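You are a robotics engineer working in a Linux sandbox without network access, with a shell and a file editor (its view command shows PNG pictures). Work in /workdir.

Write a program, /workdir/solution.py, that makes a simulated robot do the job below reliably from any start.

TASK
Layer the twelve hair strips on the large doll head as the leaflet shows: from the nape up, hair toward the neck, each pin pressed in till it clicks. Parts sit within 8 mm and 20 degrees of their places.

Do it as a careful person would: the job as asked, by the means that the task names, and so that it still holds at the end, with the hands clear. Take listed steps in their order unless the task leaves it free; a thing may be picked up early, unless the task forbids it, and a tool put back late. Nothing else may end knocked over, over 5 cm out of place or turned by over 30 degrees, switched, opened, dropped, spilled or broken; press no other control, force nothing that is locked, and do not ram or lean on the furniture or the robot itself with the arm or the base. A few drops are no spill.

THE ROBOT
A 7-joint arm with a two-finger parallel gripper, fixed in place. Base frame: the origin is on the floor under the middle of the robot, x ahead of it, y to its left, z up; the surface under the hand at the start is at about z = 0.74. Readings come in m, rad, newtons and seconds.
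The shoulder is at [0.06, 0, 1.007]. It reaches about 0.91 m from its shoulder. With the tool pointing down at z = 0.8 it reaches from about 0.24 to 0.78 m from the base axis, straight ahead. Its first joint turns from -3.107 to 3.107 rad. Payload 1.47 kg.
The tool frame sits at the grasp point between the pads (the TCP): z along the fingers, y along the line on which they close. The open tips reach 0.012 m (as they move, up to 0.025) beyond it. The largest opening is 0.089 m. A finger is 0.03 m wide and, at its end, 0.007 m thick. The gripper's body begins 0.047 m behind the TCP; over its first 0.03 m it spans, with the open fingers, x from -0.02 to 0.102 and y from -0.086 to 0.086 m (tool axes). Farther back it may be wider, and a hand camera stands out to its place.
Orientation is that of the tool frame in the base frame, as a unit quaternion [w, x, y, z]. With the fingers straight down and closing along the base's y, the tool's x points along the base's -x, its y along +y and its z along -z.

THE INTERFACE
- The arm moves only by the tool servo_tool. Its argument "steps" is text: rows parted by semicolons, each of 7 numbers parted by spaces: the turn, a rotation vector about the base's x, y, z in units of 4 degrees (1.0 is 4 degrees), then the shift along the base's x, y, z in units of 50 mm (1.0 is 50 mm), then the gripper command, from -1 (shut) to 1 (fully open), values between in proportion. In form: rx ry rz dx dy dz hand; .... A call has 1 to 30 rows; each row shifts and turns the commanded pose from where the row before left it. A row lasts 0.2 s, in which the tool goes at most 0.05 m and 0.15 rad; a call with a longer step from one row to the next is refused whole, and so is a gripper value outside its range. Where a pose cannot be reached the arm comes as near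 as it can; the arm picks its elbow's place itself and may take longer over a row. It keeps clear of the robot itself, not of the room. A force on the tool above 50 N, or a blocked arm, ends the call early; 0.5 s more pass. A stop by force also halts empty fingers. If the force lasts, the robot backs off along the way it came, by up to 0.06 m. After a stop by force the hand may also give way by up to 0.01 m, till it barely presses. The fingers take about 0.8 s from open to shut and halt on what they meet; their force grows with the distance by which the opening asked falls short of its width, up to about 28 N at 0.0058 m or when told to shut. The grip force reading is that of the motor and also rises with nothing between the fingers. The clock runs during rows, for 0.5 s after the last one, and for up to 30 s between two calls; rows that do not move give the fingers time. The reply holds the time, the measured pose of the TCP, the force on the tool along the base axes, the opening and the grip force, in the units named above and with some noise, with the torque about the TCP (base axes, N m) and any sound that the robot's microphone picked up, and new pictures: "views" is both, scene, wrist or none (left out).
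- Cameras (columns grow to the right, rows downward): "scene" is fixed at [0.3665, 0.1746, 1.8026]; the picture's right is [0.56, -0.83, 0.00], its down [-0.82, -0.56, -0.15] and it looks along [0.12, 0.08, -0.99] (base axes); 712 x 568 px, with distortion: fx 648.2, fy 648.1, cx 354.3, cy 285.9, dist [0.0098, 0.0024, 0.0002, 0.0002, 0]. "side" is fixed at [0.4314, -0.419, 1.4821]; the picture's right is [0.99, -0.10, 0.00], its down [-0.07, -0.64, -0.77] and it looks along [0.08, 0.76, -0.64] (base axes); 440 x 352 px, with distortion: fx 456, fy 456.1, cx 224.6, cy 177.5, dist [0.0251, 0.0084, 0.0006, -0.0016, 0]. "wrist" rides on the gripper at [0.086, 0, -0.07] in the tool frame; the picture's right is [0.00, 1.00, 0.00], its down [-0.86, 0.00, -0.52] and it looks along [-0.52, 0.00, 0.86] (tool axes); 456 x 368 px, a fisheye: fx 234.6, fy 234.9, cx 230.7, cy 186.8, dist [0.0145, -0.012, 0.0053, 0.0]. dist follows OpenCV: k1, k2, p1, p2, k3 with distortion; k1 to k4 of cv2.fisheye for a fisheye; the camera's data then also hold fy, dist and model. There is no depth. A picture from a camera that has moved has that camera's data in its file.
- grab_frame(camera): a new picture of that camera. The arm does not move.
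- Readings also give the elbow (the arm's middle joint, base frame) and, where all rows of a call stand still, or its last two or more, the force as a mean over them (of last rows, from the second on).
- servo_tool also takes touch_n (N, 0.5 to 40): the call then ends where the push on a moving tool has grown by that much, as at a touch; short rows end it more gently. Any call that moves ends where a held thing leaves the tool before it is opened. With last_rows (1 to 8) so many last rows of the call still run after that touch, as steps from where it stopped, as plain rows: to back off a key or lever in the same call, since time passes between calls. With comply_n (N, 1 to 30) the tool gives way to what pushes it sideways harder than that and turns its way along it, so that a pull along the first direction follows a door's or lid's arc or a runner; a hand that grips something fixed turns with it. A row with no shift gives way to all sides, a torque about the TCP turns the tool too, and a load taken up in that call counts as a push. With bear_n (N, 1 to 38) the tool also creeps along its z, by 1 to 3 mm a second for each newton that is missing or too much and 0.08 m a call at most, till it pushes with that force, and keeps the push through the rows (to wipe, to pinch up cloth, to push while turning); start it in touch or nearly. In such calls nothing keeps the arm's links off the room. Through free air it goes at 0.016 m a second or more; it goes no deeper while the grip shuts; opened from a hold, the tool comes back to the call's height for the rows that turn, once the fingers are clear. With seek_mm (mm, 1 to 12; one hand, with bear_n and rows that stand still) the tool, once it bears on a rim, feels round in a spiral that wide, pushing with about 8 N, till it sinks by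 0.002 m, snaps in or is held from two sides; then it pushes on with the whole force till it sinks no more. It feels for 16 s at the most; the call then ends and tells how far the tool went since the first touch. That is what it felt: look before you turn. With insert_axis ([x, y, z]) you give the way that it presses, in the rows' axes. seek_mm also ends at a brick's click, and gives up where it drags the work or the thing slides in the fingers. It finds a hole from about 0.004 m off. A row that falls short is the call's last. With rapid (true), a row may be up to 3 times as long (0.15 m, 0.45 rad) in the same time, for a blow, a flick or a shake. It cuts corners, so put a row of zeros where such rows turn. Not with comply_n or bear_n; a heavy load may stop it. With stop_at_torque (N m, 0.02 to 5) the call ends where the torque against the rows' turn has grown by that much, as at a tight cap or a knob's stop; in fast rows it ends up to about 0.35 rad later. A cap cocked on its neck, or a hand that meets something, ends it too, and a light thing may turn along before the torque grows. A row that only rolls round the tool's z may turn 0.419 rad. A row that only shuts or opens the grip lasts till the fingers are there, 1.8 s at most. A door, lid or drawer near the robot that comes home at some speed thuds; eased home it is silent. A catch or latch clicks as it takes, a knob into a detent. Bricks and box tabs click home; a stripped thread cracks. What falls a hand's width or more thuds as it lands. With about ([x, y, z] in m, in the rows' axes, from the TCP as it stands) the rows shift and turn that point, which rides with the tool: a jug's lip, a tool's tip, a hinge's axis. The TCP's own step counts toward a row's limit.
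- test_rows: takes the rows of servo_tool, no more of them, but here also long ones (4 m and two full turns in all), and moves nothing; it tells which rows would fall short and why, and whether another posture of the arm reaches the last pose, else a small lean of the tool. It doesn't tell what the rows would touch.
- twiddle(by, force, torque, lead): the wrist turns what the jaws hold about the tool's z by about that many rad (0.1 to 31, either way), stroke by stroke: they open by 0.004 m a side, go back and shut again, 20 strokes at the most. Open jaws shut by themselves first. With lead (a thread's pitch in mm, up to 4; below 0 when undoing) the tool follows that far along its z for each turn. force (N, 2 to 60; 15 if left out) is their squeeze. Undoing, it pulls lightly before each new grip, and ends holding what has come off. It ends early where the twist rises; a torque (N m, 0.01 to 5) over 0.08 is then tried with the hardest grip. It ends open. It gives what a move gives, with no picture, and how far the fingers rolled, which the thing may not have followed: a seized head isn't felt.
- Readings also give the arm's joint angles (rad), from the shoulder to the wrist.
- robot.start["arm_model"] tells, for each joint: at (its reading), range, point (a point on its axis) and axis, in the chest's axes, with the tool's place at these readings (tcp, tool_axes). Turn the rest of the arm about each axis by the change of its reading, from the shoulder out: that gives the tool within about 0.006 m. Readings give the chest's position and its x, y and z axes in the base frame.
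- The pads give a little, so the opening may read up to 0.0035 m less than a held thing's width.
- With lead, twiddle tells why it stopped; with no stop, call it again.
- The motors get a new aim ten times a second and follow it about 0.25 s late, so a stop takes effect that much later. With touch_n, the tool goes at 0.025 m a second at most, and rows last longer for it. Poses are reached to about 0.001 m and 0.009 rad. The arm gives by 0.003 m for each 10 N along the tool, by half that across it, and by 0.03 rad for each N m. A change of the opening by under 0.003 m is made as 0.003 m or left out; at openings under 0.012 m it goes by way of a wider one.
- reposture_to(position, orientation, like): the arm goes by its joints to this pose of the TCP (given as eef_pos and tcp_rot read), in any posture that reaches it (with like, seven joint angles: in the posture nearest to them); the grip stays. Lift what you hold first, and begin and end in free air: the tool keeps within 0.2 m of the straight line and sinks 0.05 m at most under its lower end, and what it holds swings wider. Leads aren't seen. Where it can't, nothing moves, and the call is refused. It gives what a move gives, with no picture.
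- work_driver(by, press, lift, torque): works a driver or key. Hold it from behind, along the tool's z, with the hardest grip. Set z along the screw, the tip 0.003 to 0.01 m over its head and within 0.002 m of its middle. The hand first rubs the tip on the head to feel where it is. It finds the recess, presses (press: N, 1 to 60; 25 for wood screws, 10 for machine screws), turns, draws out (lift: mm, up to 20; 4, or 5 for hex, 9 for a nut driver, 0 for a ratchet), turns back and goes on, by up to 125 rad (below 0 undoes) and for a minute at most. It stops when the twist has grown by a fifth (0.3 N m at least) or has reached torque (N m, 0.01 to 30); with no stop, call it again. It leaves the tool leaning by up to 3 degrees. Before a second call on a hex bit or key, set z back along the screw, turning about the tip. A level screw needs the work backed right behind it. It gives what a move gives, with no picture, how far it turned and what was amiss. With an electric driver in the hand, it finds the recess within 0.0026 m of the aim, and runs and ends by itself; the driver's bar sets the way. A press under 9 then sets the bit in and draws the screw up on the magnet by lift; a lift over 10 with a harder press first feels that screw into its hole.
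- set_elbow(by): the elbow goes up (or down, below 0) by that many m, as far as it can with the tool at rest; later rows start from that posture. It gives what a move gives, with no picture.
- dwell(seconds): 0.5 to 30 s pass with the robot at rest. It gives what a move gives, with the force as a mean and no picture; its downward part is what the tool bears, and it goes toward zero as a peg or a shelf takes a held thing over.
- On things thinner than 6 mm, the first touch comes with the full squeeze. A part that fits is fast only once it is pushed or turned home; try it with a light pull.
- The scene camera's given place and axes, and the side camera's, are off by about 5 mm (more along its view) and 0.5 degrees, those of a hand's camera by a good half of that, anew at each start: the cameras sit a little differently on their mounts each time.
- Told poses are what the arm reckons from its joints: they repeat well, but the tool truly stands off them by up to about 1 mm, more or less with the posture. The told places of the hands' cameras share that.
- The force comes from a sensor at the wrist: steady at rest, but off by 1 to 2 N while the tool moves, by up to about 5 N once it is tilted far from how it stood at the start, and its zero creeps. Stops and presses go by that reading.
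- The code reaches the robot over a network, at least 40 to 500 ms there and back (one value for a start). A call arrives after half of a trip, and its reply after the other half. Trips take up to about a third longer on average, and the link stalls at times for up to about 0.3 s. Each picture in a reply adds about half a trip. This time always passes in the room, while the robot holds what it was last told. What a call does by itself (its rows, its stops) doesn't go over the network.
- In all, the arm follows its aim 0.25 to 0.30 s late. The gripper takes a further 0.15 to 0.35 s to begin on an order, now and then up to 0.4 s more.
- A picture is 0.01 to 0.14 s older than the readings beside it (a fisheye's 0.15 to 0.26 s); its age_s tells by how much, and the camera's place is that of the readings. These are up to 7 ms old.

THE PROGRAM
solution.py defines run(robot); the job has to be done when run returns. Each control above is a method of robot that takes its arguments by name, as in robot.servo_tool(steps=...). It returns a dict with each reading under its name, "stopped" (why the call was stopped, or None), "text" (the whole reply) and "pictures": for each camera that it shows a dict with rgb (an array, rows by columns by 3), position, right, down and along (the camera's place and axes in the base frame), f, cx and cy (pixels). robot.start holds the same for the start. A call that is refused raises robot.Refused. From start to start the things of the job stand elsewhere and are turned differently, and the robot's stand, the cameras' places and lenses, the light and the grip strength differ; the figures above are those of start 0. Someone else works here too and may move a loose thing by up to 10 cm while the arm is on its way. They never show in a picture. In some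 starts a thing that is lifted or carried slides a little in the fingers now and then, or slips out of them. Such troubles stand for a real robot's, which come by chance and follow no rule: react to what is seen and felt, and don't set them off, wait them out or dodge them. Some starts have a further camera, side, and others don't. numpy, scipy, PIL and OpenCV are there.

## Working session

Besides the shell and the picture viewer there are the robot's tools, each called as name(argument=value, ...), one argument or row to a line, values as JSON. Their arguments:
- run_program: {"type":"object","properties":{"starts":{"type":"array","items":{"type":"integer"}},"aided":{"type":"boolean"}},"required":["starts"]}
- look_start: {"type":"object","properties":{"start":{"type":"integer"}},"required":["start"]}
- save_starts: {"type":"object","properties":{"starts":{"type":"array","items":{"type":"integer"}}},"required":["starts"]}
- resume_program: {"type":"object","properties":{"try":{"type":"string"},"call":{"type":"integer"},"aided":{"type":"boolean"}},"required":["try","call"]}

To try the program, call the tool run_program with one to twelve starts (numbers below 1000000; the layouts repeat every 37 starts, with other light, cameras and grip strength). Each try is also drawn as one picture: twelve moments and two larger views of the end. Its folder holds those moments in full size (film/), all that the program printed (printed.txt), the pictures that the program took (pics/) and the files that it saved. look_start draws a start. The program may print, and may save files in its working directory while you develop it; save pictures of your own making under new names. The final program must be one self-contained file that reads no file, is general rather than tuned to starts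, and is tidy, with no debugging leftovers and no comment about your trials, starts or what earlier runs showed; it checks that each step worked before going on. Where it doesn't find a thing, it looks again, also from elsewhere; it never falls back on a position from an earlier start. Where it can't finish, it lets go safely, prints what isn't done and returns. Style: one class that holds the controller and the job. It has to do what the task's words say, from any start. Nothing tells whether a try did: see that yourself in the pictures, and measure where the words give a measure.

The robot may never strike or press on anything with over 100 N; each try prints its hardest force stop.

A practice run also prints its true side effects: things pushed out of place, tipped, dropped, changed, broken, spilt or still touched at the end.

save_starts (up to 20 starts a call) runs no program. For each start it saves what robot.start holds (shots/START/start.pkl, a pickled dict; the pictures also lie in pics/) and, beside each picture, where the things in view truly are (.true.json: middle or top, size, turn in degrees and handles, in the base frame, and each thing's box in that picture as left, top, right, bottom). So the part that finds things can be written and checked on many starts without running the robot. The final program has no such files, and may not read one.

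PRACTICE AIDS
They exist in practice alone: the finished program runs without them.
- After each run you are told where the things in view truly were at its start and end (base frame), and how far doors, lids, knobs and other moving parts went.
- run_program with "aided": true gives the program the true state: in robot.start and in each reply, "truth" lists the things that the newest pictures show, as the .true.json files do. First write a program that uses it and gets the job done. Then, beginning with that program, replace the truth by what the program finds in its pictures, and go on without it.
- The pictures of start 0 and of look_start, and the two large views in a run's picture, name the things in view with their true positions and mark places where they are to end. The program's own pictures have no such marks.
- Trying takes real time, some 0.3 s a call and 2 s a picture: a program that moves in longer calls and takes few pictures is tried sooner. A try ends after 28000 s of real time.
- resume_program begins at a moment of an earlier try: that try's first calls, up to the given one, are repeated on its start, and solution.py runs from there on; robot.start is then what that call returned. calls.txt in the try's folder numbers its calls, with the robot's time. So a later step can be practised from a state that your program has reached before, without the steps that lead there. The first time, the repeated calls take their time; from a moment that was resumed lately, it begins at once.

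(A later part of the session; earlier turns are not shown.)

```bash
cd /workdir && ls && wc -l src/*.py && cat mk.sh && cat src/a_head.py src/b_strip.py
```

```text
base.py
body.py
crop.py
dv.py
fit0.pkl
fit1.pkl
geo.py
he1.pkl
heads.pkl
lay.pkl
lay.py
lib.py
mk.sh
ml.py
mont.py
o1.txt
o2.txt
pics
res0.pkl
res1.pkl
runs
shots
solution.py
src
start0
t1.py
t10.py
t11.py
t12.py
t13.py
t14.py
t15.py
t16.py
t17.py
t18.py
t19.py
t2.py
t20.py
t21.py
t22.py
t23.py
t24.py
t25.py
t3.py
t4.py
t5.py
t6.py
t7.py
t8.py
t9.py
v
  220 src/a_head.py
  172 src/b_strip.py
  272 src/c_arm.py
  141 src/d_station.py
   43 src/dev.py
  194 src/e_strips.py
  188 src/f_plan.py
  117 src/g_hand.py
   69 src/h_job.py
   11 src/x1.py
   20 src/x2.py
   25 src/x3.py
   34 src/x4.py
   19 src/x5.py
   10 src/x6.py
 1535 total
#!/bin/bash
cd /workdir; cat src/[a-y]_*.py > lib.py; cat lib.py "$@" > solution.py
"""Pins twelve hair strips into a doll head, row by row from the nape up.

Frames (4 x 4 matrices, metres):
  station  on the table under the middle of the head, x from the neck to the crown, z up
  strip    where the pin leaves the bound end, y along the hair, z against the pin
  tool     as the robot gives it, with the hand camera on its +x side
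"""
import time
from itertools import islice, product
from types import SimpleNamespace

import cv2
import numpy as np
from scipy.optimize import least_squares
from scipy.spatial import cKDTree
from scipy.spatial.transform import Rotation

MM = 0.001
TABLE_Z = 0.74
FULL_OPENING = 0.0888
CAMERA_AT = np.array([0.086, 0.0, -0.07])
CAMERA_LEAN = 31.1

HEAD_RADIUS = 65 * MM
HEAD_CENTRE = np.array([0, 0, 86]) * MM
CROWN_AXIS = np.array([np.cos(np.radians(18)), 0, np.sin(np.radians(18))])
ROW_ANGLES = (100, 82, 64, 46)
HOLE_PITCH = 30.75 * MM
RACK_HOLES = np.array([[-75 + 56 * k, y, 14] for y in (-125, 125) for k in range(6)]) * MM

# The fixture as boxes (x, y and z ranges in mm), each mirrored in y.
FIXTURE_BOXES = np.array([
    [[-103, 233], [109, 177], [-20, 14]],        # rack
    [[-95, 225], [142.5, 147.5], [-20, 21]],     # its rib
    [[-114, 45], [-44, 44], [-20, 10]],          # foot of the stand
    [[-111, -90], [-20, 20], [-20, 73]],         # its post
]) * MM
FIXTURE_BALLS = np.array([
    [0, 0, 86, 65],                              # head
    [-6, 55, 83, 19],                            # ear
    [-60, 0, 66, 26],                            # neck
    [-75, 0, 62, 27],
    [0, 0, 0, 44],                               # cradle
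]) * MM
# What belongs to the neighbouring jobs stays outside these bounds.
NEIGHBOUR_BOXES = np.array([
    [[-110, 230], [247, 295], [-20, 17]],
    [[-40, 15], [-360, -310], [-20, 40]],
    [[-40, 140], [-620, -400], [-20, 115]],
]) * MM
LEAFLET_FOOT, LEAFLET_LEAN, LEAFLET_HEIGHT, WALL_X = 237 * MM, np.radians(28), 0.275, 0.43
TABLE_FRONT, TABLE_SEAM = -157 * MM, -224 * MM


def pose(rotation=None, position=(0, 0, 0)):
    """Homogeneous matrices from (stacks of) rotations and positions."""
    rotation = np.eye(3) if rotation is None else np.asarray(rotation, float)
    position = np.asarray(position, float)
    out = np.zeros(np.broadcast_shapes(rotation.shape[:-2], position.shape[:-1]) + (4, 4))
    out[..., :3, :3], out[..., :3, 3], out[..., 3, 3] = rotation, position, 1
    return out


def shift(x=0.0, y=0.0, z=0.0):
    return pose(None, np.stack(np.broadcast_arrays(x, y, z), -1))


def turn(axis, degrees):
    vector = np.radians(np.asarray(degrees, float))[..., None] * np.eye(3)["xyz".index(axis)]
    return pose(Rotation.from_rotvec(vector).as_matrix())


def twist(x):
    """A shift x[:3] and a rotation vector x[3:6] as one pose."""
    return pose(Rotation.from_rotvec(x[3:6]).as_matrix(), x[:3])


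def inverse(frame):
    back = np.swapaxes(frame[..., :3, :3], -1, -2)
    return pose(back, -(back @ frame[..., :3, 3:])[..., 0])


def apply(frame, points):
    return points @ np.swapaxes(frame[..., :3, :3], -1, -2) + frame[..., None, :3, 3]


def unit(v):
    return v / (np.linalg.norm(v, axis=-1, keepdims=True) + 1e-12)


def angle_between(a, b):
    """Degrees between the orientations of two (stacks of) poses."""
    trace = (a[..., :3, :3] * b[..., :3, :3]).sum((-1, -2))
    return np.degrees(np.arccos(np.clip((trace - 1) / 2, -1, 1)))


def straight_line(a, b, count):
    """Poses from a to b, both included."""
    t = np.linspace(0, 1, count)[:, None]
    vector = Rotation.from_matrix(b[:3, :3] @ a[:3, :3].T).as_rotvec()
    return pose(Rotation.from_rotvec(t * vector).as_matrix() @ a[:3, :3], a[:3, 3] + t * (b[:3, 3] - a[:3, 3]))


def hand_down(yaw, pitch=0.0, roll=0.0):
    """Fingers down, the camera on the side given by yaw; a positive pitch raises the camera."""
    return turn("z", yaw) @ turn("x", 180) @ turn("y", pitch) @ turn("x", roll)


def box_distance(points, box):
    out = np.abs(points - box.mean(1)) - (box[:, 1] - box[:, 0]) / 2
    return np.sqrt((np.maximum(out, 0) ** 2).sum(-1)) + np.minimum(out.max(-1), 0)


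def seats():
    """Where the strips belong in the station frame, nape row first."""
    back = np.array([-CROWN_AXIS[2], 0, CROWN_AXIS[0]])
    out = []
    for polar, side in product(np.radians(ROW_ANGLES), (-1, 0, 1)):
        around = side * HOLE_PITCH / (HEAD_RADIUS * np.sin(polar))
        normal = np.cos(polar) * CROWN_AXIS + np.sin(polar) * (np.cos(around) * back + [0, np.sin(around), 0])
        hair = unit(normal * (normal @ CROWN_AXIS) - CROWN_AXIS)
        out.append(pose(np.c_[np.cross(hair, normal), hair, normal], HEAD_CENTRE + HEAD_RADIUS * normal))
    return np.array(out)


def fingertip(opening):
    """How far the fingertips reach beyond the tool's origin."""
    return np.sqrt((55 * MM) ** 2 - (opening / 2 - 9 * MM) ** 2) - 30 * MM


def hand_model():
    """Balls that cover the hand: x, y, z and radius in the tool frame, and the share of a finger's travel each makes."""
    fingers = [[x, 0.01 + outer * (7 + 0.42 * back), -back, 0, 1] for outer in (0, 1)
               for back, xs in ((0, (-15, -9, -3, 3, 9, 15)), (6, (-15, 15)), (14, (-15, 0, 15)), (25, (-15, 15)),
                                (38, (-15, 0, 15))) for x in xs]
    links = [[0, 26, -61, 17, 1], [0, 14, -47, 17, 1], [0, 34.5, -76, 16, 0.5]]
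    body = [[0, 10, -66, 22, 0], [0, 30, -66, 22, 0], [0, 23, -96, 31, 0], [0, 10, -125, 39, 0]]
    body += [[x, y, -50, 4, 0] for x in (-17, 17) for y in (10, 28, 43)]
    camera = [[90, 0, -77, 24, 0], [70, 0, -105, 12, 0], [50, 0, -122, 12, 0]]
    wrist = [[-36, 0, -108, 20, 0], [-36, 0, -132, 20, 0], [0, 0, -96, 31, 0], [0, 0, -160, 40, 0],
             [0, 0, -190, 44, 0], [0, 0, -225, 50, 0], [0, 0, -255, 50, 0]]
    half = np.array(fingers + links + body)
    return np.vstack([half, half * [1, -1, 1, 1, 1], camera, wrist]) * [MM, MM, MM, MM, 1]


def hand_points(opening):
    """The centres of the hand's balls at this opening, or at each of several."""
    opening = np.asarray(opening, float)[..., None]
    x, y, z, _, share = HAND.T
    return np.stack(np.broadcast_arrays(x, y + np.sign(y) * share * opening / 2, z + share * fingertip(opening)), -1)


def make_view(picture, correction=None):
    """A picture with its camera; the correction is applied in the camera's own axes."""
    u, _, vt = np.linalg.svd(np.c_[picture["right"], picture["down"], picture["along"]])
    told = pose(u @ vt, picture["position"])
    return SimpleNamespace(
        rgb=np.asarray(picture["rgb"]), told=told, frame=told if correction is None else told @ correction,
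        focal=np.array([picture["f"], picture.get("fy", picture["f"])]),
        centre=np.array([picture["cx"], picture["cy"]]),
        dist=np.asarray(picture.get("dist", np.zeros(5)), float), fisheye=picture.get("model") == "fisheye")


def radial(view, t):
    """The lens's stretch at the angle (fisheye) or slope t."""
    k = view.dist[:4] if view.fisheye else view.dist[[0, 1, 4]]
    return np.polyval(np.r_[k[::-1], 1], t * t)


def project(view, points):
    local = (points - view.frame[:3, 3]) @ view.frame[:3, :3]
    r = np.hypot(local[..., 0], local[..., 1]) + 1e-12
    t = np.arctan2(r, local[..., 2]) if view.fisheye else r / np.maximum(local[..., 2], 1e-3)
    return local[..., :2] * (t * radial(view, t) / r)[..., None] * view.focal + view.centre


def rays(view, pixels):
    m = (np.asarray(pixels, float) - view.centre) / view.focal
    r = t = np.hypot(m[..., 0], m[..., 1]) + 1e-12
    for _ in range(4):
        t = r / radial(view, t)
    t = t if view.fisheye else np.arctan(t)
    return np.concatenate([m * (np.sin(t) / r)[..., None], np.cos(t)[..., None]], -1) @ view.frame[:3, :3].T


def on_level(view, pixels, z):
    """Where the rays through these pixels meet the height z."""
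    d = rays(view, pixels)
    return view.frame[:3, 3] + d * ((z - view.frame[2, 3]) / np.minimum(d[..., 2], -1e-3))[..., None]


def sample(image, pixels):
    """Bilinear samples of a one-channel image."""
    x = np.clip(pixels[..., 0], 0, image.shape[1] - 1.001)
    y = np.clip(pixels[..., 1], 0, image.shape[0] - 1.001)
    i, j = y.astype(int), x.astype(int)
    x, y = x - j, y - i
    return ((image[i, j] * (1 - x) + image[i, j + 1] * x) * (1 - y)
            + (image[i + 1, j] * (1 - x) + image[i + 1, j + 1] * x) * y)


def dark_dots(view, size):
    """Sub-pixel centres of dark dots about `size` pixels across, and the map of their contrast."""
    grey = view.rgb.astype(np.float32).mean(2)
    reach = 2 * int(round(1.3 * size)) + 1
    ground = cv2.morphologyEx(cv2.GaussianBlur(grey, (0, 0), 0.8), cv2.MORPH_CLOSE,
                              cv2.getStructuringElement(cv2.MORPH_ELLIPSE, (reach, reach)))
    fine = cv2.GaussianBlur(grey, (0, 0), max(0.9, size / 4.5))
    contrast = (ground - fine) / (ground + 30)
    peaks = (fine == cv2.erode(fine, np.ones((5, 5)))) & (contrast > 0.18)
    y, x = np.nonzero(peaks[1:-1, 1:-1])
    y, x = y + 1, x + 1
    dx = (fine[y, x - 1] - fine[y, x + 1]) / (2 * (fine[y, x - 1] + fine[y, x + 1]) - 4 * fine[y, x] + 1e-6)
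    dy = (fine[y - 1, x] - fine[y + 1, x]) / (2 * (fine[y - 1, x] + fine[y + 1, x]) - 4 * fine[y, x] + 1e-6)
    return np.c_[x + dx, y + dy], contrast


SEATS, HAND = seats(), hand_model()
TIP_CORNERS = np.flatnonzero((np.abs(HAND[:, 0]) == 15 * MM) & (HAND[:, 2] == 0))
CAMERA = pose(None, CAMERA_AT) @ turn("y", -CAMERA_LEAN) @ turn("z", 90)
FREE_AIR = 0.04
# Pictures of the station: the point looked at (mm), the distance, and the hand's yaw and pitch.
SURVEY = (((0, 0, 80), 0.22, 0, 52), ((-40, 170, 10), 0.22, 70, 10), ((150, 150, 10), 0.24, 30, 20),
          ((30, 0, 50), 0.26, 85, 10), ((20, 0, 80), 0.2, 0, 5), ((30, 0, 50), 0.26, -85, 10),
          ((150, -160, 10), 0.24, -30, 20), ((-40, -180, 10), 0.22, -70, 10))
STRIP_MIDDLE = np.array([[0, 19.5, 0]]) * MM
STRIP_CENTRE = np.array([[0, 14, 5]]) * MM
PIN_TIP = np.array([0, 0, -10.3]) * MM
SEAT_HEIGHT = 2.2 * MM
LYING = shift(z=9.8 * MM) @ turn("x", -18)
# The hair as it feels, in mm: y, height of its middle, half width, half thickness.
SHELL = np.array([[5, 6.6, 9.4, 1.4], [10, 7.8, 11, 1.3], [16, 9.3, 12.6, 1.3], [21, 9.2, 13.1, 1.3], [27, 7.8, 13.3, 1.2],
                  [33, 6.1, 13.6, 1.1], [38, 5, 13.9, 0.9], [42.3, 4.2, 14, 0.7]])
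BOUND_END = np.array([PIN_TIP / MM, [0, 0, -5], *product((-9, 0, 9), (-3.5, 3.5), (0, 8))]) * MM
STRIP_BODY = np.vstack([BOUND_END, np.array([[width * i, y, z + half * j] for y, z, width, half in SHELL
                                             for i, j in product((-1, 0, 1), (-1, 1))]) * MM])
STRIP_RIM = STRIP_BODY[[0, 2, 4, 10, 12, 20, 24, 32, 36, 44, 48, 56, 58, 60]]
STRIP_BOXES = np.array([[[-2, 2], [-2, 2], [-10, 0]], [[-9, 9], [-3.5, 5], [0, 8]], [[-11, 11], [5, 12], [5, 9.5]],
                        [[-13, 13], [12, 28], [6.5, 10.7]], [[-14, 14], [28, 42.5], [3.4, 8.8]]]) * MM
GRASP = [("name", "U7"), ("tool", float, (4, 4)), ("width", float), ("cost", float), ("skew", float)]
HOVER, RELEASE, POISED = 28 * MM, 12 * MM, 12 * MM
RED, GOOD_FIT = 0.19, 50
PATCH, PATCH_PIXEL = 180, 0.5 * MM
# The hair as it looks, in mm: y, height of its middle, half width, half thickness.
HAIR = np.array([[5, 5.3, 11.3, 2.7], [10, 7.1, 14.3, 2.1], [16, 8.3, 16.7, 2.1], [24, 7.8, 17.6, 2.5],
                 [32, 4.9, 19, 2.6], [41.5, 1, 19, 3.2]])


def strip_balls(rows, columns):
    """Balls (x, y, z, radius, weight) that make up the red part of a strip: its bound end and its hair."""
    across = np.linspace(-1, 1, columns)
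    ring = [(t, i, j) for t in across for i in (-1, 1) for j in (-1, 1)]
    ring += [(t, i, j) for t in (-1, 1) for i, j in ((0, 1), (0, -1), (1, 0), (-1, 0))]
    balls = [[7.05 * t, 1.9 * i, 4.4 + 2.4 * j, 2, 2] for t, i, j in ring]
    for y in np.linspace(HAIR[0, 0], HAIR[-1, 0], rows):
        z, width, radius = (np.interp(y, HAIR[:, 0], column) for column in HAIR.T[1:])
        balls += [[(width - radius) * t, y, z - 0.65 * t * t, radius, 1 if y < 35 else 0.4] for t in across]
    return np.array(balls) * [MM, MM, MM, MM, 1]


def redness(view):
    red, green, blue = np.moveaxis(view.rgb.astype(np.float32), 2, 0)
    return (red - 1.5 * green + 0.5 * blue) / (red + green + 12)


def patch_cells(spots):
    """Row and column in a patch of places given in metres from its middle."""
    cells = np.clip(np.round(spots / PATCH_PIXEL + (PATCH - 1) / 2), 0, PATCH - 1).astype(int)
    return cells[..., 1], cells[..., 0]


def outline_misses(patch, points, balls, stride):
    """How far balls stick out of the red, and how far its edge lies off the balls.

    Gives the misses, their weights, the ball of each and the direction in which moving it adds to the miss."""
    local = (points - patch.eye) @ patch.axes.T
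    scale = patch.reach / local[..., 2]
    spots, radii = local[..., :2] * scale[..., None], balls[:, 3] * scale
    outward = patch.slope[patch_cells(spots)]
    excess = sample(patch.distance, spots / PATCH_PIXEL + (PATCH - 1) / 2) + radii
    seen = patch.cover[patch_cells(spots + outward * radii[..., None])] > local[..., 2] - balls[:, 3]
    edge = patch.edge[::stride]
    offsets = (spots[:, None, :, 0] - edge[:, None, 0]), (spots[:, None, :, 1] - edge[:, None, 1])
    gaps = np.sqrt(offsets[0] ** 2 + offsets[1] ** 2) - radii[:, None]
    nearest, each = gaps.argmin(2), np.arange(len(points))[:, None]
    ball = np.hstack([np.broadcast_to(np.arange(len(balls)), excess.shape), nearest])
    flat = np.hstack([outward, unit(spots[each, nearest] - edge)])
    depth = -((flat * spots[each, ball]).sum(-1) + radii[each, ball]) / patch.reach
    weights = np.hstack([seen * 150 / len(balls), np.full(nearest.shape, float(stride))]) * balls[ball, 4]
    return np.hstack([excess, gaps.min(2)]), weights, ball, np.dstack([flat, depth]) @ patch.axes


def pad_cover(points, offsets, depths, margin):
    """How many of the points (tool axes) a pad covers, for each sideways offset and each depth of its tip."""
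    across = np.clip((15 * MM - np.abs(points[:, None, :, 0] - offsets[:, None])) / margin, 0, 1)
    along = np.clip((depths - points[:, :, 2:]) / margin, 0, 1)
    return across @ along


def grasp_kinds():
    """Ways to take a strip: name, hand, the places (mm) for one pad and the other, what to keep off, reluctance."""
    edge = np.array([[np.interp(y, SHELL[:, 0], SHELL[:, 2]), y, np.interp(y, SHELL[:, 0], SHELL[:, 1]) - 1.5]
                     for y in range(12, 42, 3)])
    side = np.array(list(product([9], (-3, -1, 1), (2.5, 4, 6, 7.5))))
    end = np.array(list(product(range(-8, 9, 2), [0], (2, 5.5))))
    face = np.array(list(product((-9, -3, 3, 9), (11, 18, 26, 35), [0])))
    none, mirror = np.zeros((0, 3)), [-1, 1, 1]
    return (("end", hand_down(-90), side, side * mirror, STRIP_BODY[len(BOUND_END):] / MM - [0, 1.2, 0], 0),
            ("hair", hand_down(-90), edge, edge * mirror, none, 0.5),
            ("length", hand_down(0), end - [0, 3.5, 0], end + [0, 42.5, 0], none, 0.7),
            ("faces", turn("x", -6) @ hand_down(0, 0, 90), face + [0, 0, 5], face + [0, 0, 10], BOUND_END / MM, 1.2))


def grasp_table():
    """Grasps of a strip as a record array; `tool` is the tool's pose in the strip frame."""
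    offsets, depths = np.arange(-30, 31) * MM, np.arange(-15, 22, 0.5) * MM
    skews = np.array([(0, 0)] + [(a * i, a * j) for a in (-28, -14, 14, 28) for i, j in ((1, 0), (0, 1))])
    angles, skews = map(np.array, zip(*product(np.arange(-180, 180, 7.5), skews)))
    rows, halves = [], turn("z", [0, 180])
    for name, hand, one, other, avoid, reluctance in grasp_kinds():
        frames = (pose(None, np.mean([one, other], (0, 1)) * MM) @ hand @ turn("y", angles)
                  @ turn("x", skews[:, 0]) @ turn("z", skews[:, 1]))
        one, other, avoid, body = (apply(inverse(frames), p) for p in (one * MM, other * MM, avoid * MM, STRIP_BODY))
        cover = np.minimum(*(pad_cover(p, offsets, depths, 2 * MM) for p in (one, other))) / one.shape[1]
        usable = (cover >= 0.35) & (pad_cover(avoid, offsets, depths, 0.1 * MM) == 0)
        for k in np.nonzero(usable.any((1, 2)))[0]:
            merits = (np.where(usable[k], cover[k] - shallow * depths - aside * offsets[:, None] - offsets[:, None] ** 2, -99)
                      for shallow, aside in ((20, 0), (130, 0), (900, 0), (60, 150), (60, -150)))
            for i, j in sorted({np.unravel_index(merit.argmax(), merit.shape) for merit in merits}):
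                under = (np.abs(body[k, :, 0] - offsets[i]) < 17 * MM) & (body[k, :, 2] < depths[j] + 2 * MM)
                spread = np.r_[body[k, under, 1], one[k, :, 1].mean(), other[k, :, 1].mean()]
                width, skew = np.ptp(spread), np.abs(skews[k]).sum()
                tool = frames[k] @ shift(offsets[i], spread.min() + width / 2, depths[j] - fingertip(width))
                cost = reluctance + 2 * (1 - cover[k, i, j]) + skew / 10
                rows += [(name, tool @ half, width, cost, skew) for half in halves]
    grasps = np.rec.array(rows, dtype=GRASP)
    grasps.cost += laying(grasps.tool, grasps.width)[1]
    return grasps


def laying(tools, widths):
    """How to lay a strip down, pin downward or as nearly so as the hand can lean, from each of these grasps.

    Gives the tool poses over a level frame on the table, and how poor each way is."""
    lying = turn("x", -9) @ tools
    up = lying[:, 2, :3]
    pitch = np.clip(np.arctan2(up[:, 0], -up[:, 2]), -0.48, 1.05)
    roll = np.clip(np.arcsin(np.clip(-up[:, 1], -1, 1)), -0.45, 0.45)
    best = np.c_[np.sin(pitch) * np.cos(roll), -np.sin(roll), -np.cos(pitch) * np.cos(roll)]
    short = np.arccos(np.clip((up * best).sum(1), -1, 1))
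    lying = lying @ pose(Rotation.from_rotvec(unit(np.cross(best, up)) * short[:, None]).as_matrix())
    strips = lying @ inverse(tools)
    lowest = apply(strips, STRIP_BODY)[..., 2].min(1)
    hand = apply(lying, hand_points(widths + RELEASE))[..., 2] - HAND[:, 3] - np.where(HAND[:, 3] > 0, 10 * MM, 3.5 * MM)
    fall = np.maximum(lowest - hand.min(1), 0.7 * MM)
    middles = apply(strips, STRIP_MIDDLE)[:, 0]
    poor = fall / (8 * MM) + (short > 0.2) * (2 + 3 * short + 4 * np.abs(strips[:, 2, 1]))
    return shift(-middles[:, 0], 19 * MM - middles[:, 1], fall - lowest) @ lying, poor


def pinning_grasps():
    """Grasps across the bound end, the camera in front of it, with which the pin can be pressed home."""
    rows = []
    for lean, corner in product(range(-14, 50, 7), (1.3, 2.8)):
        height = np.interp(lean, (-14, 14), (4.5, 7.3))
        depth = (height - corner + lean / 40) * MM / np.cos(np.radians(lean))
        tool = shift(0, 3.2 * MM, height * MM) @ hand_down(-90, lean) @ shift(15 * MM, 0, depth - fingertip(18 * MM))
        rows.append(("pinning", tool, 18 * MM, (lean / 20) ** 2 + (corner - 1.3) / 2, 0))
    return np.rec.array(rows, dtype=GRASP)


def finger_travel(tools, ways, points, margin=0.0):
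    """How far the shut fingers of each tool pose go along its way till they meet each point; infinite if they miss it."""
    local = apply(inverse(tools), points)
    way = (ways[:, None] @ tools[:, :3, :3]) + 1e-9
    low = (local - [15 * MM + margin, 7.5 * MM + margin, fingertip(0) - 1.2 * MM + margin]) / way
    high = (local + [15 * MM + margin, 7.5 * MM + margin, 20 * MM]) / way
    enter, leave = np.minimum(low, high).max(-1), np.maximum(low, high).min(-1)
    return np.where(enter < leave, enter, np.inf)


def give_way(frames, contacts, steps):
    """Where lying strips slide and turn to as a point of each is made to take a level step."""
    arms = (contacts - apply(frames, STRIP_CENTRE)[:, 0]) * [1, 1, 0]
    angles = np.cross(arms, steps)[:, 2] / ((17 * MM) ** 2 + (arms ** 2).sum(1))
    return pose(None, contacts + steps) @ turn("z", np.degrees(angles)) @ pose(None, -contacts) @ frames


FINGERTIPS = np.array(list(product((-15, -5, 5, 15), (-7.5, 7.5), [fingertip(0) / MM]))) * MM
PUSH_LEANS = np.array([lean for lean in product((-28, -14, 0, 14, 28, 42), range(-42, 43, 14)) if np.hypot(*lean) < 45])
COARSE_BALLS, FINE_BALLS = strip_balls(7, 5), strip_balls(17, 9)
PINNING, CARRYING = pinning_grasps(), grasp_table()
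```

```bash
cd /workdir && cat src/c_arm.py src/d_station.py
```

```text
Stuck = TimeoutError


class DollHairJob:
    """Drives the arm and does the job."""

    def __init__(self, robot):
        self.robot = robot
        start = robot.start
        model, chest = start["arm_model"], pose(np.transpose(start["chest axes"]), start["chest position"])
        u, _, vt = np.linalg.svd(np.transpose(model["tool_axes"]))
        self.model_joints, self.limits = np.array(model["at"]), np.array(model["range"])
        self.model_points = apply(chest, np.array(model["point"]))
        self.model_axes = unit(np.array(model["axis"]) @ chest[:3, :3].T)
        self.model_tool = chest @ pose(u @ vt, model["tcp"])
        self.sounds = ""
        self.note(start)
        self.aim = self.tool
        self.opening = self.width
        self.camera_fix = np.eye(4)
        self.station = self.places = None
        self.loose = []
        self.seated = []
        self.held = None
        self.chance = np.random.default_rng(0)

    # ---------------------------------------------------------------- kinematics

    def forward(self, joints):
        """Tool poses, and a point and the axis of each joint, for rows of joint angles."""
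        frame, points, axes = np.tile(np.eye(4), (len(joints), 1, 1)), [], []
        for k, (point, axis) in enumerate(zip(self.model_points, self.model_axes)):
            points.append(frame[:, :3, :3] @ point + frame[:, :3, 3])
            axes.append(frame[:, :3, :3] @ axis)
            angle = (joints[:, k] - self.model_joints[k])[:, None, None]
            cross = np.cross(np.eye(3), axis)
            spin = np.eye(3) + np.sin(angle) * cross + (1 - np.cos(angle)) * (cross @ cross)
            frame = frame @ pose(spin, point - spin @ point)
        return frame @ self.model_tool, np.stack(points, 1), np.stack(axes, 1)

    def solve(self, tools, seed=None):
        """Joint angles for tool poses, the elbow upright unless seeded, and which of them are usable."""
        if seed is None:
            away = tools[:, :3, 3] - 0.2 * tools[:, :3, 2] - self.model_points[0]
            bearing = np.arctan2(away[:, 1], away[:, 0])
            yaw = np.arctan2(tools[:, 1, 0] + tools[:, 0, 1], tools[:, 0, 0] - tools[:, 1, 1])
            joints = np.tile([0, 0.3, 0, 1.7, 0, 1.1, 0], (len(tools), 1))
            joints[:, 0], joints[:, 6] = bearing, (bearing - yaw + np.pi) % (2 * np.pi) - np.pi
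        else:
            joints = np.broadcast_to(seed, (len(tools), 7)).copy()
        low, high = self.limits[:, 0] + 0.04, self.limits[:, 1] - 0.04
        for step in range(26):
            at, points, axes = self.forward(joints)
            error = np.c_[tools[:, :3, 3] - at[:, :3, 3],
                          0.3 * Rotation.from_matrix(tools[:, :3, :3] @ np.swapaxes(at[:, :3, :3], 1, 2)).as_rotvec()]
            columns = np.concatenate([np.cross(axes, at[:, None, :3, 3] - points), 0.3 * axes], 2)
            wish = np.zeros_like(joints)
            if seed is None and step < 20:
                wish[:, 2], wish[:, 4] = -0.4 * joints[:, 2], -0.1 * joints[:, 4]
                wish[:, 6] = np.clip(joints[:, 6], -2.8, 2.8) - joints[:, 6]
            rest = error - (wish[:, None] @ columns)[:, 0]
            gram = np.swapaxes(columns, 1, 2) @ columns + 2e-4 * np.eye(6)
            change = wish + (columns @ np.linalg.solve(gram, rest[..., None]))[..., 0]
            change *= np.minimum(1, 0.35 / (np.abs(change).max(1, keepdims=True) + 1e-9))
            joints = np.clip(joints + change, low, high)
        usable = (np.linalg.norm(error, axis=1) < 0.5 * MM) & (joints[:, 3] > 0.42) & (np.abs(joints[:, 2]) < 1.7)
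        return joints, usable & (self.self_clearance(joints) > 0)

    def self_clearance(self, joints):
        """Room between the hand and the robot's own column, upper arm and forearm."""
        tools, points, _ = self.forward(joints)
        probes = apply(tools, np.array([[0.09, 0, -0.077], [0, 0, -0.03], [0, 0, -0.11], [0, 0, -0.2]]))
        radii = np.array([0.03, 0.06, 0.055, 0.05])
        shoulder, elbow, wrist = points[:, 0], points[:, 3], points[:, 5]
        room = []
        for a, b, radius, count in ((shoulder - [0, 0, 0.4], shoulder, 0.09, 4), (shoulder, elbow, 0.08, 4),
                                    (elbow, wrist, 0.06, 2)):
            along, offset = (b - a)[:, None], probes[:, :count] - a[:, None]
            t = np.clip((offset * along).sum(-1) / (along ** 2).sum(-1), 0, 1)[..., None]
            room.append((np.linalg.norm(offset - t * along, axis=-1) - radius - radii[:count]).min(1))
        return np.min(room, 0)

    # ---------------------------------------------------------------- clearance

    def fixture_distance(self, points, table=True):
        """Distance from points to the table, the head on its stand and the racks."""
        p = (points - self.station[:3, 3]) @ self.station[:3, :3]
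        p[..., 1] = np.abs(p[..., 1])
        distance = p[..., 2] + (0 if table else 1)
        for box in FIXTURE_BOXES:
            np.minimum(distance, box_distance(p, box), out=distance)
        for ball in FIXTURE_BALLS:
            np.minimum(distance, np.sqrt(((p - ball[:3]) ** 2).sum(-1)) - ball[3], out=distance)
        return distance

    def room_distance(self, points, table=True):
        """Distance from points to the fixture, the leaflets, the wall and the neighbours' things."""
        p = (points - self.station[:3, 3]) @ self.station[:3, :3]
        leaflet = (LEAFLET_FOOT - p[..., 0]) * np.cos(LEAFLET_LEAN) + p[..., 2] * np.sin(LEAFLET_LEAN)
        distance = np.minimum(np.maximum(leaflet, p[..., 2] - LEAFLET_HEIGHT), WALL_X - p[..., 0])
        for box in NEIGHBOUR_BOXES:
            np.minimum(distance, box_distance(p, box), out=distance)
        return np.minimum(distance, self.fixture_distance(points, table))

    @staticmethod
    def strips_distance(points, strips):
        """Distance from points to the nearest of these strip poses; it is exact up to 45 mm."""
        distance = np.full(points.shape[:-1], 1.0)
        for strip in strips:
            near = ((points - apply(strip, STRIP_MIDDLE)) ** 2).sum(-1) < 0.075 ** 2
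            local = apply(inverse(strip), points[near])
            distance[near] = np.min([distance[near]] + [box_distance(local, box) for box in STRIP_BOXES], 0)
        return distance

    def hand_clearance(self, tools, opening, strips=()):
        """For each tool pose the room round the fingers and the room round the rest of the hand."""
        points = apply(tools, hand_points(opening))
        room = np.minimum(self.room_distance(points), self.strips_distance(points, strips)) - HAND[:, 3]
        return room[:, HAND[:, 3] == 0].min(1), room[:, HAND[:, 3] > 0].min(1)

    def arm_clearance(self, joints):
        """For each posture the room round the wrist and the forearm."""
        _, points, _ = self.forward(joints)
        t = np.linspace(0, 1, 6)[:, None]
        return self.room_distance(points[:, None, 5] * (1 - t) + points[:, None, 3] * t).min(1) - 0.075

    def travel_clearance(self, tools, opening=None):
        """The least room round the hand and what it holds, for each tool pose."""
        if self.station is None:
            return tools[:, 2, 3] - TABLE_Z - 0.25
        room = np.minimum(*self.hand_clearance(tools, opening or max(self.opening, self.width), self.other_strips()))
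        if self.held is not None:
            points = apply(tools @ self.held, STRIP_BODY)
            room = np.minimum(room, self.room_distance(points).min(1))
            room = np.minimum(room, self.strips_distance(points, self.other_strips()).min(1))
        return room

    def other_strips(self, but=None):
        return [s.frame for s in self.loose if s is not but] + [self.station @ SEATS[k] for k in self.seated]

    # ---------------------------------------------------------------- motion

    def note(self, reply):
        w, x, y, z = reply["tcp_rot"]
        self.tool = pose(Rotation.from_quat([x, y, z, w]).as_matrix(), reply["eef_pos"])
        self.joints = np.array(reply["joint angles"])
        self.width, self.stopped = reply["grip_width"], reply.get("stopped")
        self.force = np.array(reply.get("mean force") or reply["wrist_force"])
        self.sounds += "".join(line for line in reply["text"].splitlines() if line.startswith("heard"))

    def send(self, poses, **options):
        """Sends poses, the first being the present aim, as rows."""
        grip = np.clip(2 * self.opening / FULL_OPENING - 1, -1, 1)
        spins = Rotation.from_matrix(poses[1:, :3, :3] @ np.swapaxes(poses[:-1, :3, :3], 1, 2)).as_rotvec(degrees=True)
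        rows = np.c_[spins / 4, np.diff(poses[:, :3, 3], axis=0) / 0.05, np.full(len(spins), grip)]
        self.note(self.robot.servo_tool(steps="; ".join(" ".join(f"{v:.5f}" for v in row) for row in rows), **options))
        self.aim = poses[-1]
        if self.stopped:
            passed = np.concatenate([straight_line(a, b, 21) for a, b in zip(poses[:-1], poses[1:])])
            miss = np.linalg.norm(passed[:, :3, 3] - self.tool[:3, 3], axis=1) + MM * angle_between(passed, self.tool)
            self.aim = passed[miss.argmin()]

    def move(self, *targets, step=0.03, rest=0, **options):
        """Goes straight through the targets; True if nothing stopped it."""
        poses = [self.aim]
        for target in targets:
            rows = max(np.linalg.norm(target[:3, 3] - poses[-1][:3, 3]) / step, angle_between(target, poses[-1]) / 7)
            poses += list(straight_line(poses[-1], target, max(1, int(np.ceil(rows - 1e-6))) + 1)[1:])
        poses = np.array(poses + [poses[-1]] * rest)
        for first in range(0, len(poses) - 1, 30):
            self.send(poses[first:first + 31], **options)
            if self.stopped:
                return False
        return True

    def set_opening(self, opening):
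        self.opening = opening
        self.move(self.aim)

    def settle(self):
        """In free air, makes up for what the commanded pose has drifted from the aim in stops."""
        target = self.aim
        for _ in range(2):
            if np.linalg.norm(self.tool[:3, 3] - target[:3, 3]) > 0.6 * MM or angle_between(self.tool, target) > 0.6:
                self.aim = self.tool
                self.move(target, rest=1)

    def arrived(self, target):
        return np.linalg.norm(self.tool[:3, 3] - target[:3, 3]) < 3 * MM and angle_between(self.tool, target) < 1.5

    def way_out(self, tool, joints, opening=None):
        """A pose in free air, and its posture, that a straight move joins to this one; None if there is none."""
        room = self.travel_clearance(tool[None], opening)[0]
        if room >= FREE_AIR or self.station is None:
            return tool, joints
        inward = (self.model_points[0] - tool[:3, 3]) * [1, 1, 0]
        off_head = (tool[:3, 3] - self.station[:3, 3]) * [1, 1, 0]
        ways = unit(np.array([[0, 0, 1], -tool[:3, 2], unit(inward) + [0, 0, 1], unit(inward) + [0, 0, 0.4],
                              unit(off_head) + [0, 0, 1], unit(off_head) + [0, 0, 0.3]]))
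        lengths = np.arange(1, 16) * 0.01
        tools = (pose(None, ways[:, None] * lengths[:, None]) @ tool).reshape(-1, 4, 4)
        rooms = self.travel_clearance(tools, opening).reshape(len(ways), -1)
        postures, usable = self.solve(tools, joints)
        open_way = np.cumprod(usable.reshape(rooms.shape) & (rooms > min(room, 0.01) - 0.5 * MM), axis=1) > 0
        merit = np.where(open_way, np.minimum(rooms, FREE_AIR) - 0.02 * lengths, -1).ravel()
        best = merit.argmax()
        return (tools[best], postures[best]) if merit[best] > 0.6 * FREE_AIR else None

    def swing_is_clear(self, a, b):
        path = np.linspace(a, b, 3 + int(np.abs(b - a).max() / 0.06))
        if self.self_clearance(path).min() < -0.01:
            return False
        room = self.travel_clearance(self.forward(path)[0])
        if self.station is not None:
            room = np.minimum(room, self.arm_clearance(path))
        return room.min() >= min(0.5 * FREE_AIR, room[0] - MM, room[-1] - MM)

    def route(self, a, b):
        """Postures through which the arm swings clear from a to b; None if none is found."""
        if self.swing_is_clear(a, b):
            return [b]
        ends = self.forward(np.array([a, (a + b) / 2, b]))[0]
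        seeds = np.array([a, (a + b) / 2, b])
        for rise, pull in ((0.04, 0), (0.08, 0), (0.08, 0.06), (0.14, 0.04), (0.2, 0.1)):
            inward = unit((self.model_points[0] - ends[:, :3, 3]) * [1, 1, 0])
            (up_a, middle, up_b), usable = self.solve(pose(None, inward * pull + [0, 0, rise]) @ ends, seeds)
            for needed, stops in (([1], [middle]), ([0], [up_a]), ([2], [up_b]), ([0, 2], [up_a, up_b]),
                                  ([0, 1, 2], [up_a, middle, up_b])):
                if usable[needed].all() and all(map(self.swing_is_clear, [a] + stops, stops + [b])):
                    return stops + [b]
        return None

    def swing(self, joints, target=None):
        """Goes by the joints to a posture, whose tool pose is the target."""
        target = self.forward(joints[None])[0][0] if target is None else target
        x, y, z, w = Rotation.from_matrix(target[:3, :3]).as_quat().tolist()
        try:
            self.note(self.robot.reposture_to(position=target[:3, 3].tolist(), orientation=[w, x, y, z],
                                              like=joints.tolist()))
            self.aim = self.tool if self.stopped else target
        except self.robot.Refused:
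            path = np.linspace(self.joints, joints, 2 + int(np.abs(joints - self.joints).max() / 0.3))
            self.move(*self.forward(path)[0][1:-1], target)
        if not self.stopped and np.linalg.norm((self.tool - target)[:3, 3]) < 0.03 and angle_between(self.tool, target) < 8:
            self.settle()
        if self.stopped or not self.arrived(target):
            self.aim = self.tool
            return False
        return True

    def go(self, target):
        """Brings the tool to the target by way of free air; True if it got there."""
        (posture,), (usable,) = self.solve(target[None])
        if not usable:
            return False
        if np.linalg.norm(self.tool[:3, 3] - self.aim[:3, 3]) > MM or angle_between(self.tool, self.aim) > 0.8:
            self.aim = self.tool
        if self.station is not None and np.abs(posture - self.joints).max() < 0.6:
            room = self.travel_clearance(straight_line(self.aim, target, 20))
            if room.min() >= min(0.012, room[0], room[-1]) - 0.5 * MM:
                return self.move(target, rest=1) and self.arrived(target)
        leave, enter = self.way_out(self.aim, self.joints), self.way_out(target, posture)
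        stops = self.route(leave[1], enter[1]) if leave and enter else None
        if stops is None:
            return False
        if leave[0] is not self.aim and not self.move(leave[0]):
            return False
        if not (all(self.swing(stop) for stop in stops[:-1]) and self.swing(enter[1], enter[0])):
            return False
        return enter[0] is target or (self.move(target, rest=1) and self.arrived(target))

    # ---------------------------------------------------------------- the station

    def look(self, camera="wrist"):
        """A picture, taken after the arm has stood still for longer than a picture's age."""
        time.sleep(0.3)
        view = make_view(self.robot.grab_frame(camera=camera)["pictures"][camera],
                         self.camera_fix if camera == "wrist" else None)
        if camera == "wrist":
            view.opening = self.width
            view.red, view.hidden = redness(view), self.hidden(view)
            self.tool = view.told @ inverse(CAMERA)
        return view

    @staticmethod
    def facing(point, distance, attitudes, raised=0.0):
        """Tool poses with these attitudes whose camera sees the point, so many degrees above its axis."""
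        sight = (CAMERA @ turn("x", raised) @ shift(z=distance))[:3, 3]
        return pose(attitudes[..., :3, :3], point - attitudes[..., :3, :3] @ sight)

    @staticmethod
    def find_head(view):
        """The station frame that best explains the dark dots of a picture as the head's holes, and its score."""
        top = TABLE_Z + SEATS[4, 2, 3]
        distance = np.linalg.norm(on_level(view, view.centre, top) - view.frame[:3, 3])
        dots, contrast = dark_dots(view, np.clip(view.focal[0] * 4.5 * MM / distance, 3, 6))
        pale = cv2.medianBlur(np.ascontiguousarray(view.rgb.min(2)), 11)
        dots = dots[sample(pale, dots) > 0.55 * np.percentile(pale, 99)]
        middles = on_level(view, dots, top)
        middles = middles[np.hypot(middles[:, 0], middles[:, 1]) < 1.0]
        if not len(middles):
            return None, 0.0
        normals = SEATS[:, :3, 2]
        around = np.radians(np.arange(0, 360, 30))
        rim = np.c_[0.85 * np.cos(around), 0.85 * np.sin(around), np.full(12, 0.527)]
        pattern = HEAD_CENTRE + HEAD_RADIUS * np.vstack([normals, unit(normals[:-3] + normals[3:]), rim])
        dark = np.minimum(cv2.dilate(contrast, np.ones((3, 3))), 0.4)
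        plain = cv2.GaussianBlur(contrast, (0, 0), 1.0)
        best = None, 0.0
        for yaw in range(0, 360, 3):
            frames = pose(None, middles) @ turn("z", yaw) @ pose(None, -SEATS[4, :3, 3])
            pixels = project(view, apply(frames, pattern))
            score = sample(dark, pixels[:, :12]).mean(1) - 1.5 * sample(plain, pixels[:, 12:]).mean(1)
            if score.max() > best[1]:
                best = frames[score.argmax()], score.max()
        return best

    def locate_station(self):
        """Finds the head roughly: in the start's pictures, else with the arm elsewhere."""
        views = [make_view(picture) for picture in self.robot.start["pictures"].values()]
        for bearing in (None, 0, 45, -45, 90, -90):
            if bearing is not None:
                outlook = turn("z", bearing) @ shift(0.36, 0, TABLE_Z + 0.38) @ hand_down(0, 40)
                self.go(outlook)
                views = [self.look(camera) for camera in self.robot.start["pictures"]]
            frame, score = max(map(self.find_head, views), key=lambda found: found[1])
            if score > 0.27:
                self.station = frame
                return True
        return False

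    def survey(self, wanted):
        """Pictures of the station from several sides."""
        views = []
        self.set_opening(0)
        for (x, y, z), distance, yaw, pitch in wanted:
            options = np.array(list(product((0, -20, 20), (0, -10, 10, -20), (0, 0.04))))
            options = options[np.argsort(np.abs(options) @ [0.5, 1, 300], kind="stable")]
            point = apply(self.station, np.array([[x, y, z]]) * MM)[0]
            tools = np.array([self.facing(point, distance + further, self.station @ hand_down(yaw + dy, pitch + dp), 8)
                              for dy, dp, further in options])
            usable = self.solve(tools)[1] & (self.travel_clearance(tools) > 0.035)
            if any(self.go(tool) for tool in tools[usable][:3]):
                views.append(self.look())
        return views

    def match_holes(self, view, dots, tolerance):
        """Pairs of a hole of the head or the racks (station frame) and the dot that shows it."""
        holes = np.vstack([SEATS[:, :3, 3], RACK_HOLES])
        normals = np.vstack([SEATS[:, :3, 2], np.tile([0, 0, 1], (len(RACK_HOLES), 1))]) @ self.station[:3, :3].T
        points = apply(self.station, holes)
        pixels = project(view, points)
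        miss, nearest = cKDTree(dots).query(pixels)
        good = (miss < tolerance) & ((unit(view.frame[:3, 3] - points) * normals).sum(1) > 0.6)
        good &= sample(view.hidden, pixels) == 0
        good[12:] &= ~self.behind_head(view.frame[:3, 3], points[12:])
        return holes[good], dots[nearest[good]]

    def calibrate(self, views):
        """Fits the station's place and the hand camera's mounting error to the holes; True if they fit."""
        if len(views) < 3:
            return False
        frame, score = max(map(self.find_head, views), key=lambda found: found[1])
        if score < 0.2:
            return False
        self.station = frame
        top = apply(self.station, SEATS[4:5, :3, 3])[0]
        dots = [dark_dots(view, view.focal[0] * 4.5 * MM / np.linalg.norm(top - view.frame[:3, 3]))[0] for view in views]
        first, x = self.station, np.zeros(10)
        spread = np.r_[[4 * MM] * 3, [0.008] * 3, 0.02, 0.02, 0.4 * MM, 3]

        def adopt(x):
            self.camera_fix, self.station = twist(x[:6]), first @ shift(*x[6:9]) @ turn("z", x[9])
            for view in views:
                view.frame = view.told @ self.camera_fix

        def misses(x):
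            adopt(x)
            return np.concatenate([(project(view, apply(self.station, holes)) - seen).ravel()
                                   for view, (holes, seen) in zip(views, pairs)] + [0.5 * x / spread])

        for tolerance in (8, 4, 2, 1.5):
            pairs = [self.match_holes(view, found, tolerance) for view, found in zip(views, dots)]
            x = least_squares(misses, x, x_scale=spread, loss="soft_l1", f_scale=0.5).x
            error = misses(x)[:-len(x)]
        return sum(len(holes) >= 10 for holes, _ in pairs) >= 3 and np.sqrt(np.mean(error ** 2)) < 0.6

    def behind_head(self, eye, points, margin=3 * MM):
        """Which points the head hides from an eye."""
        centre = apply(self.station, HEAD_CENTRE[None])[0]
        line = points - eye
        t = np.clip(((centre - eye) * line).sum(-1) / (line ** 2).sum(-1), 0, 1)[..., None]
        return (np.linalg.norm(eye + t * line - centre, axis=-1) < HEAD_RADIUS + margin) & (t[..., 0] < 1)

    @staticmethod
    def hidden(view):
        """Mask of the pixels that the hand covers or that lie outside the lens's circle."""
        mask = np.ones(view.rgb.shape[:2], np.uint8)
        cv2.circle(mask, tuple(np.round(view.centre).astype(int).tolist()), int(1.01 * view.focal[0]), 0, -1)
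        mask[[0, -1]] = mask[:, [0, -1]] = 1
        inner, tip = view.opening / 2 / MM, fingertip(view.opening) / MM
        parts = [list(product((-20, 21), range(-60, 61, 20), (-46, -60)))]
        for side in (-1, 1):
            parts.append([(x, side * (inner + y), tip - z) for x, y, z in product((-16, 16), (0, 7.5), (-0.5, 40))])
            parts.append([(x, side * (inner + y), tip - z) for x, y, z in product((-10, 10), (5, 13), (15, 40))])
            parts.append([(x, side * (inner + y), tip - z) for x in (-15, 16)
                          for y, z in ((2, 36), (19, 36), (2, 75), (42, 58), (42, 75))])
        for part in parts:
            pixels = project(view, apply(view.told @ inverse(CAMERA), np.array(part) * MM))
            cv2.fillConvexPoly(mask, cv2.convexHull(np.round(pixels).astype(np.int32)), 1)
        return mask
```

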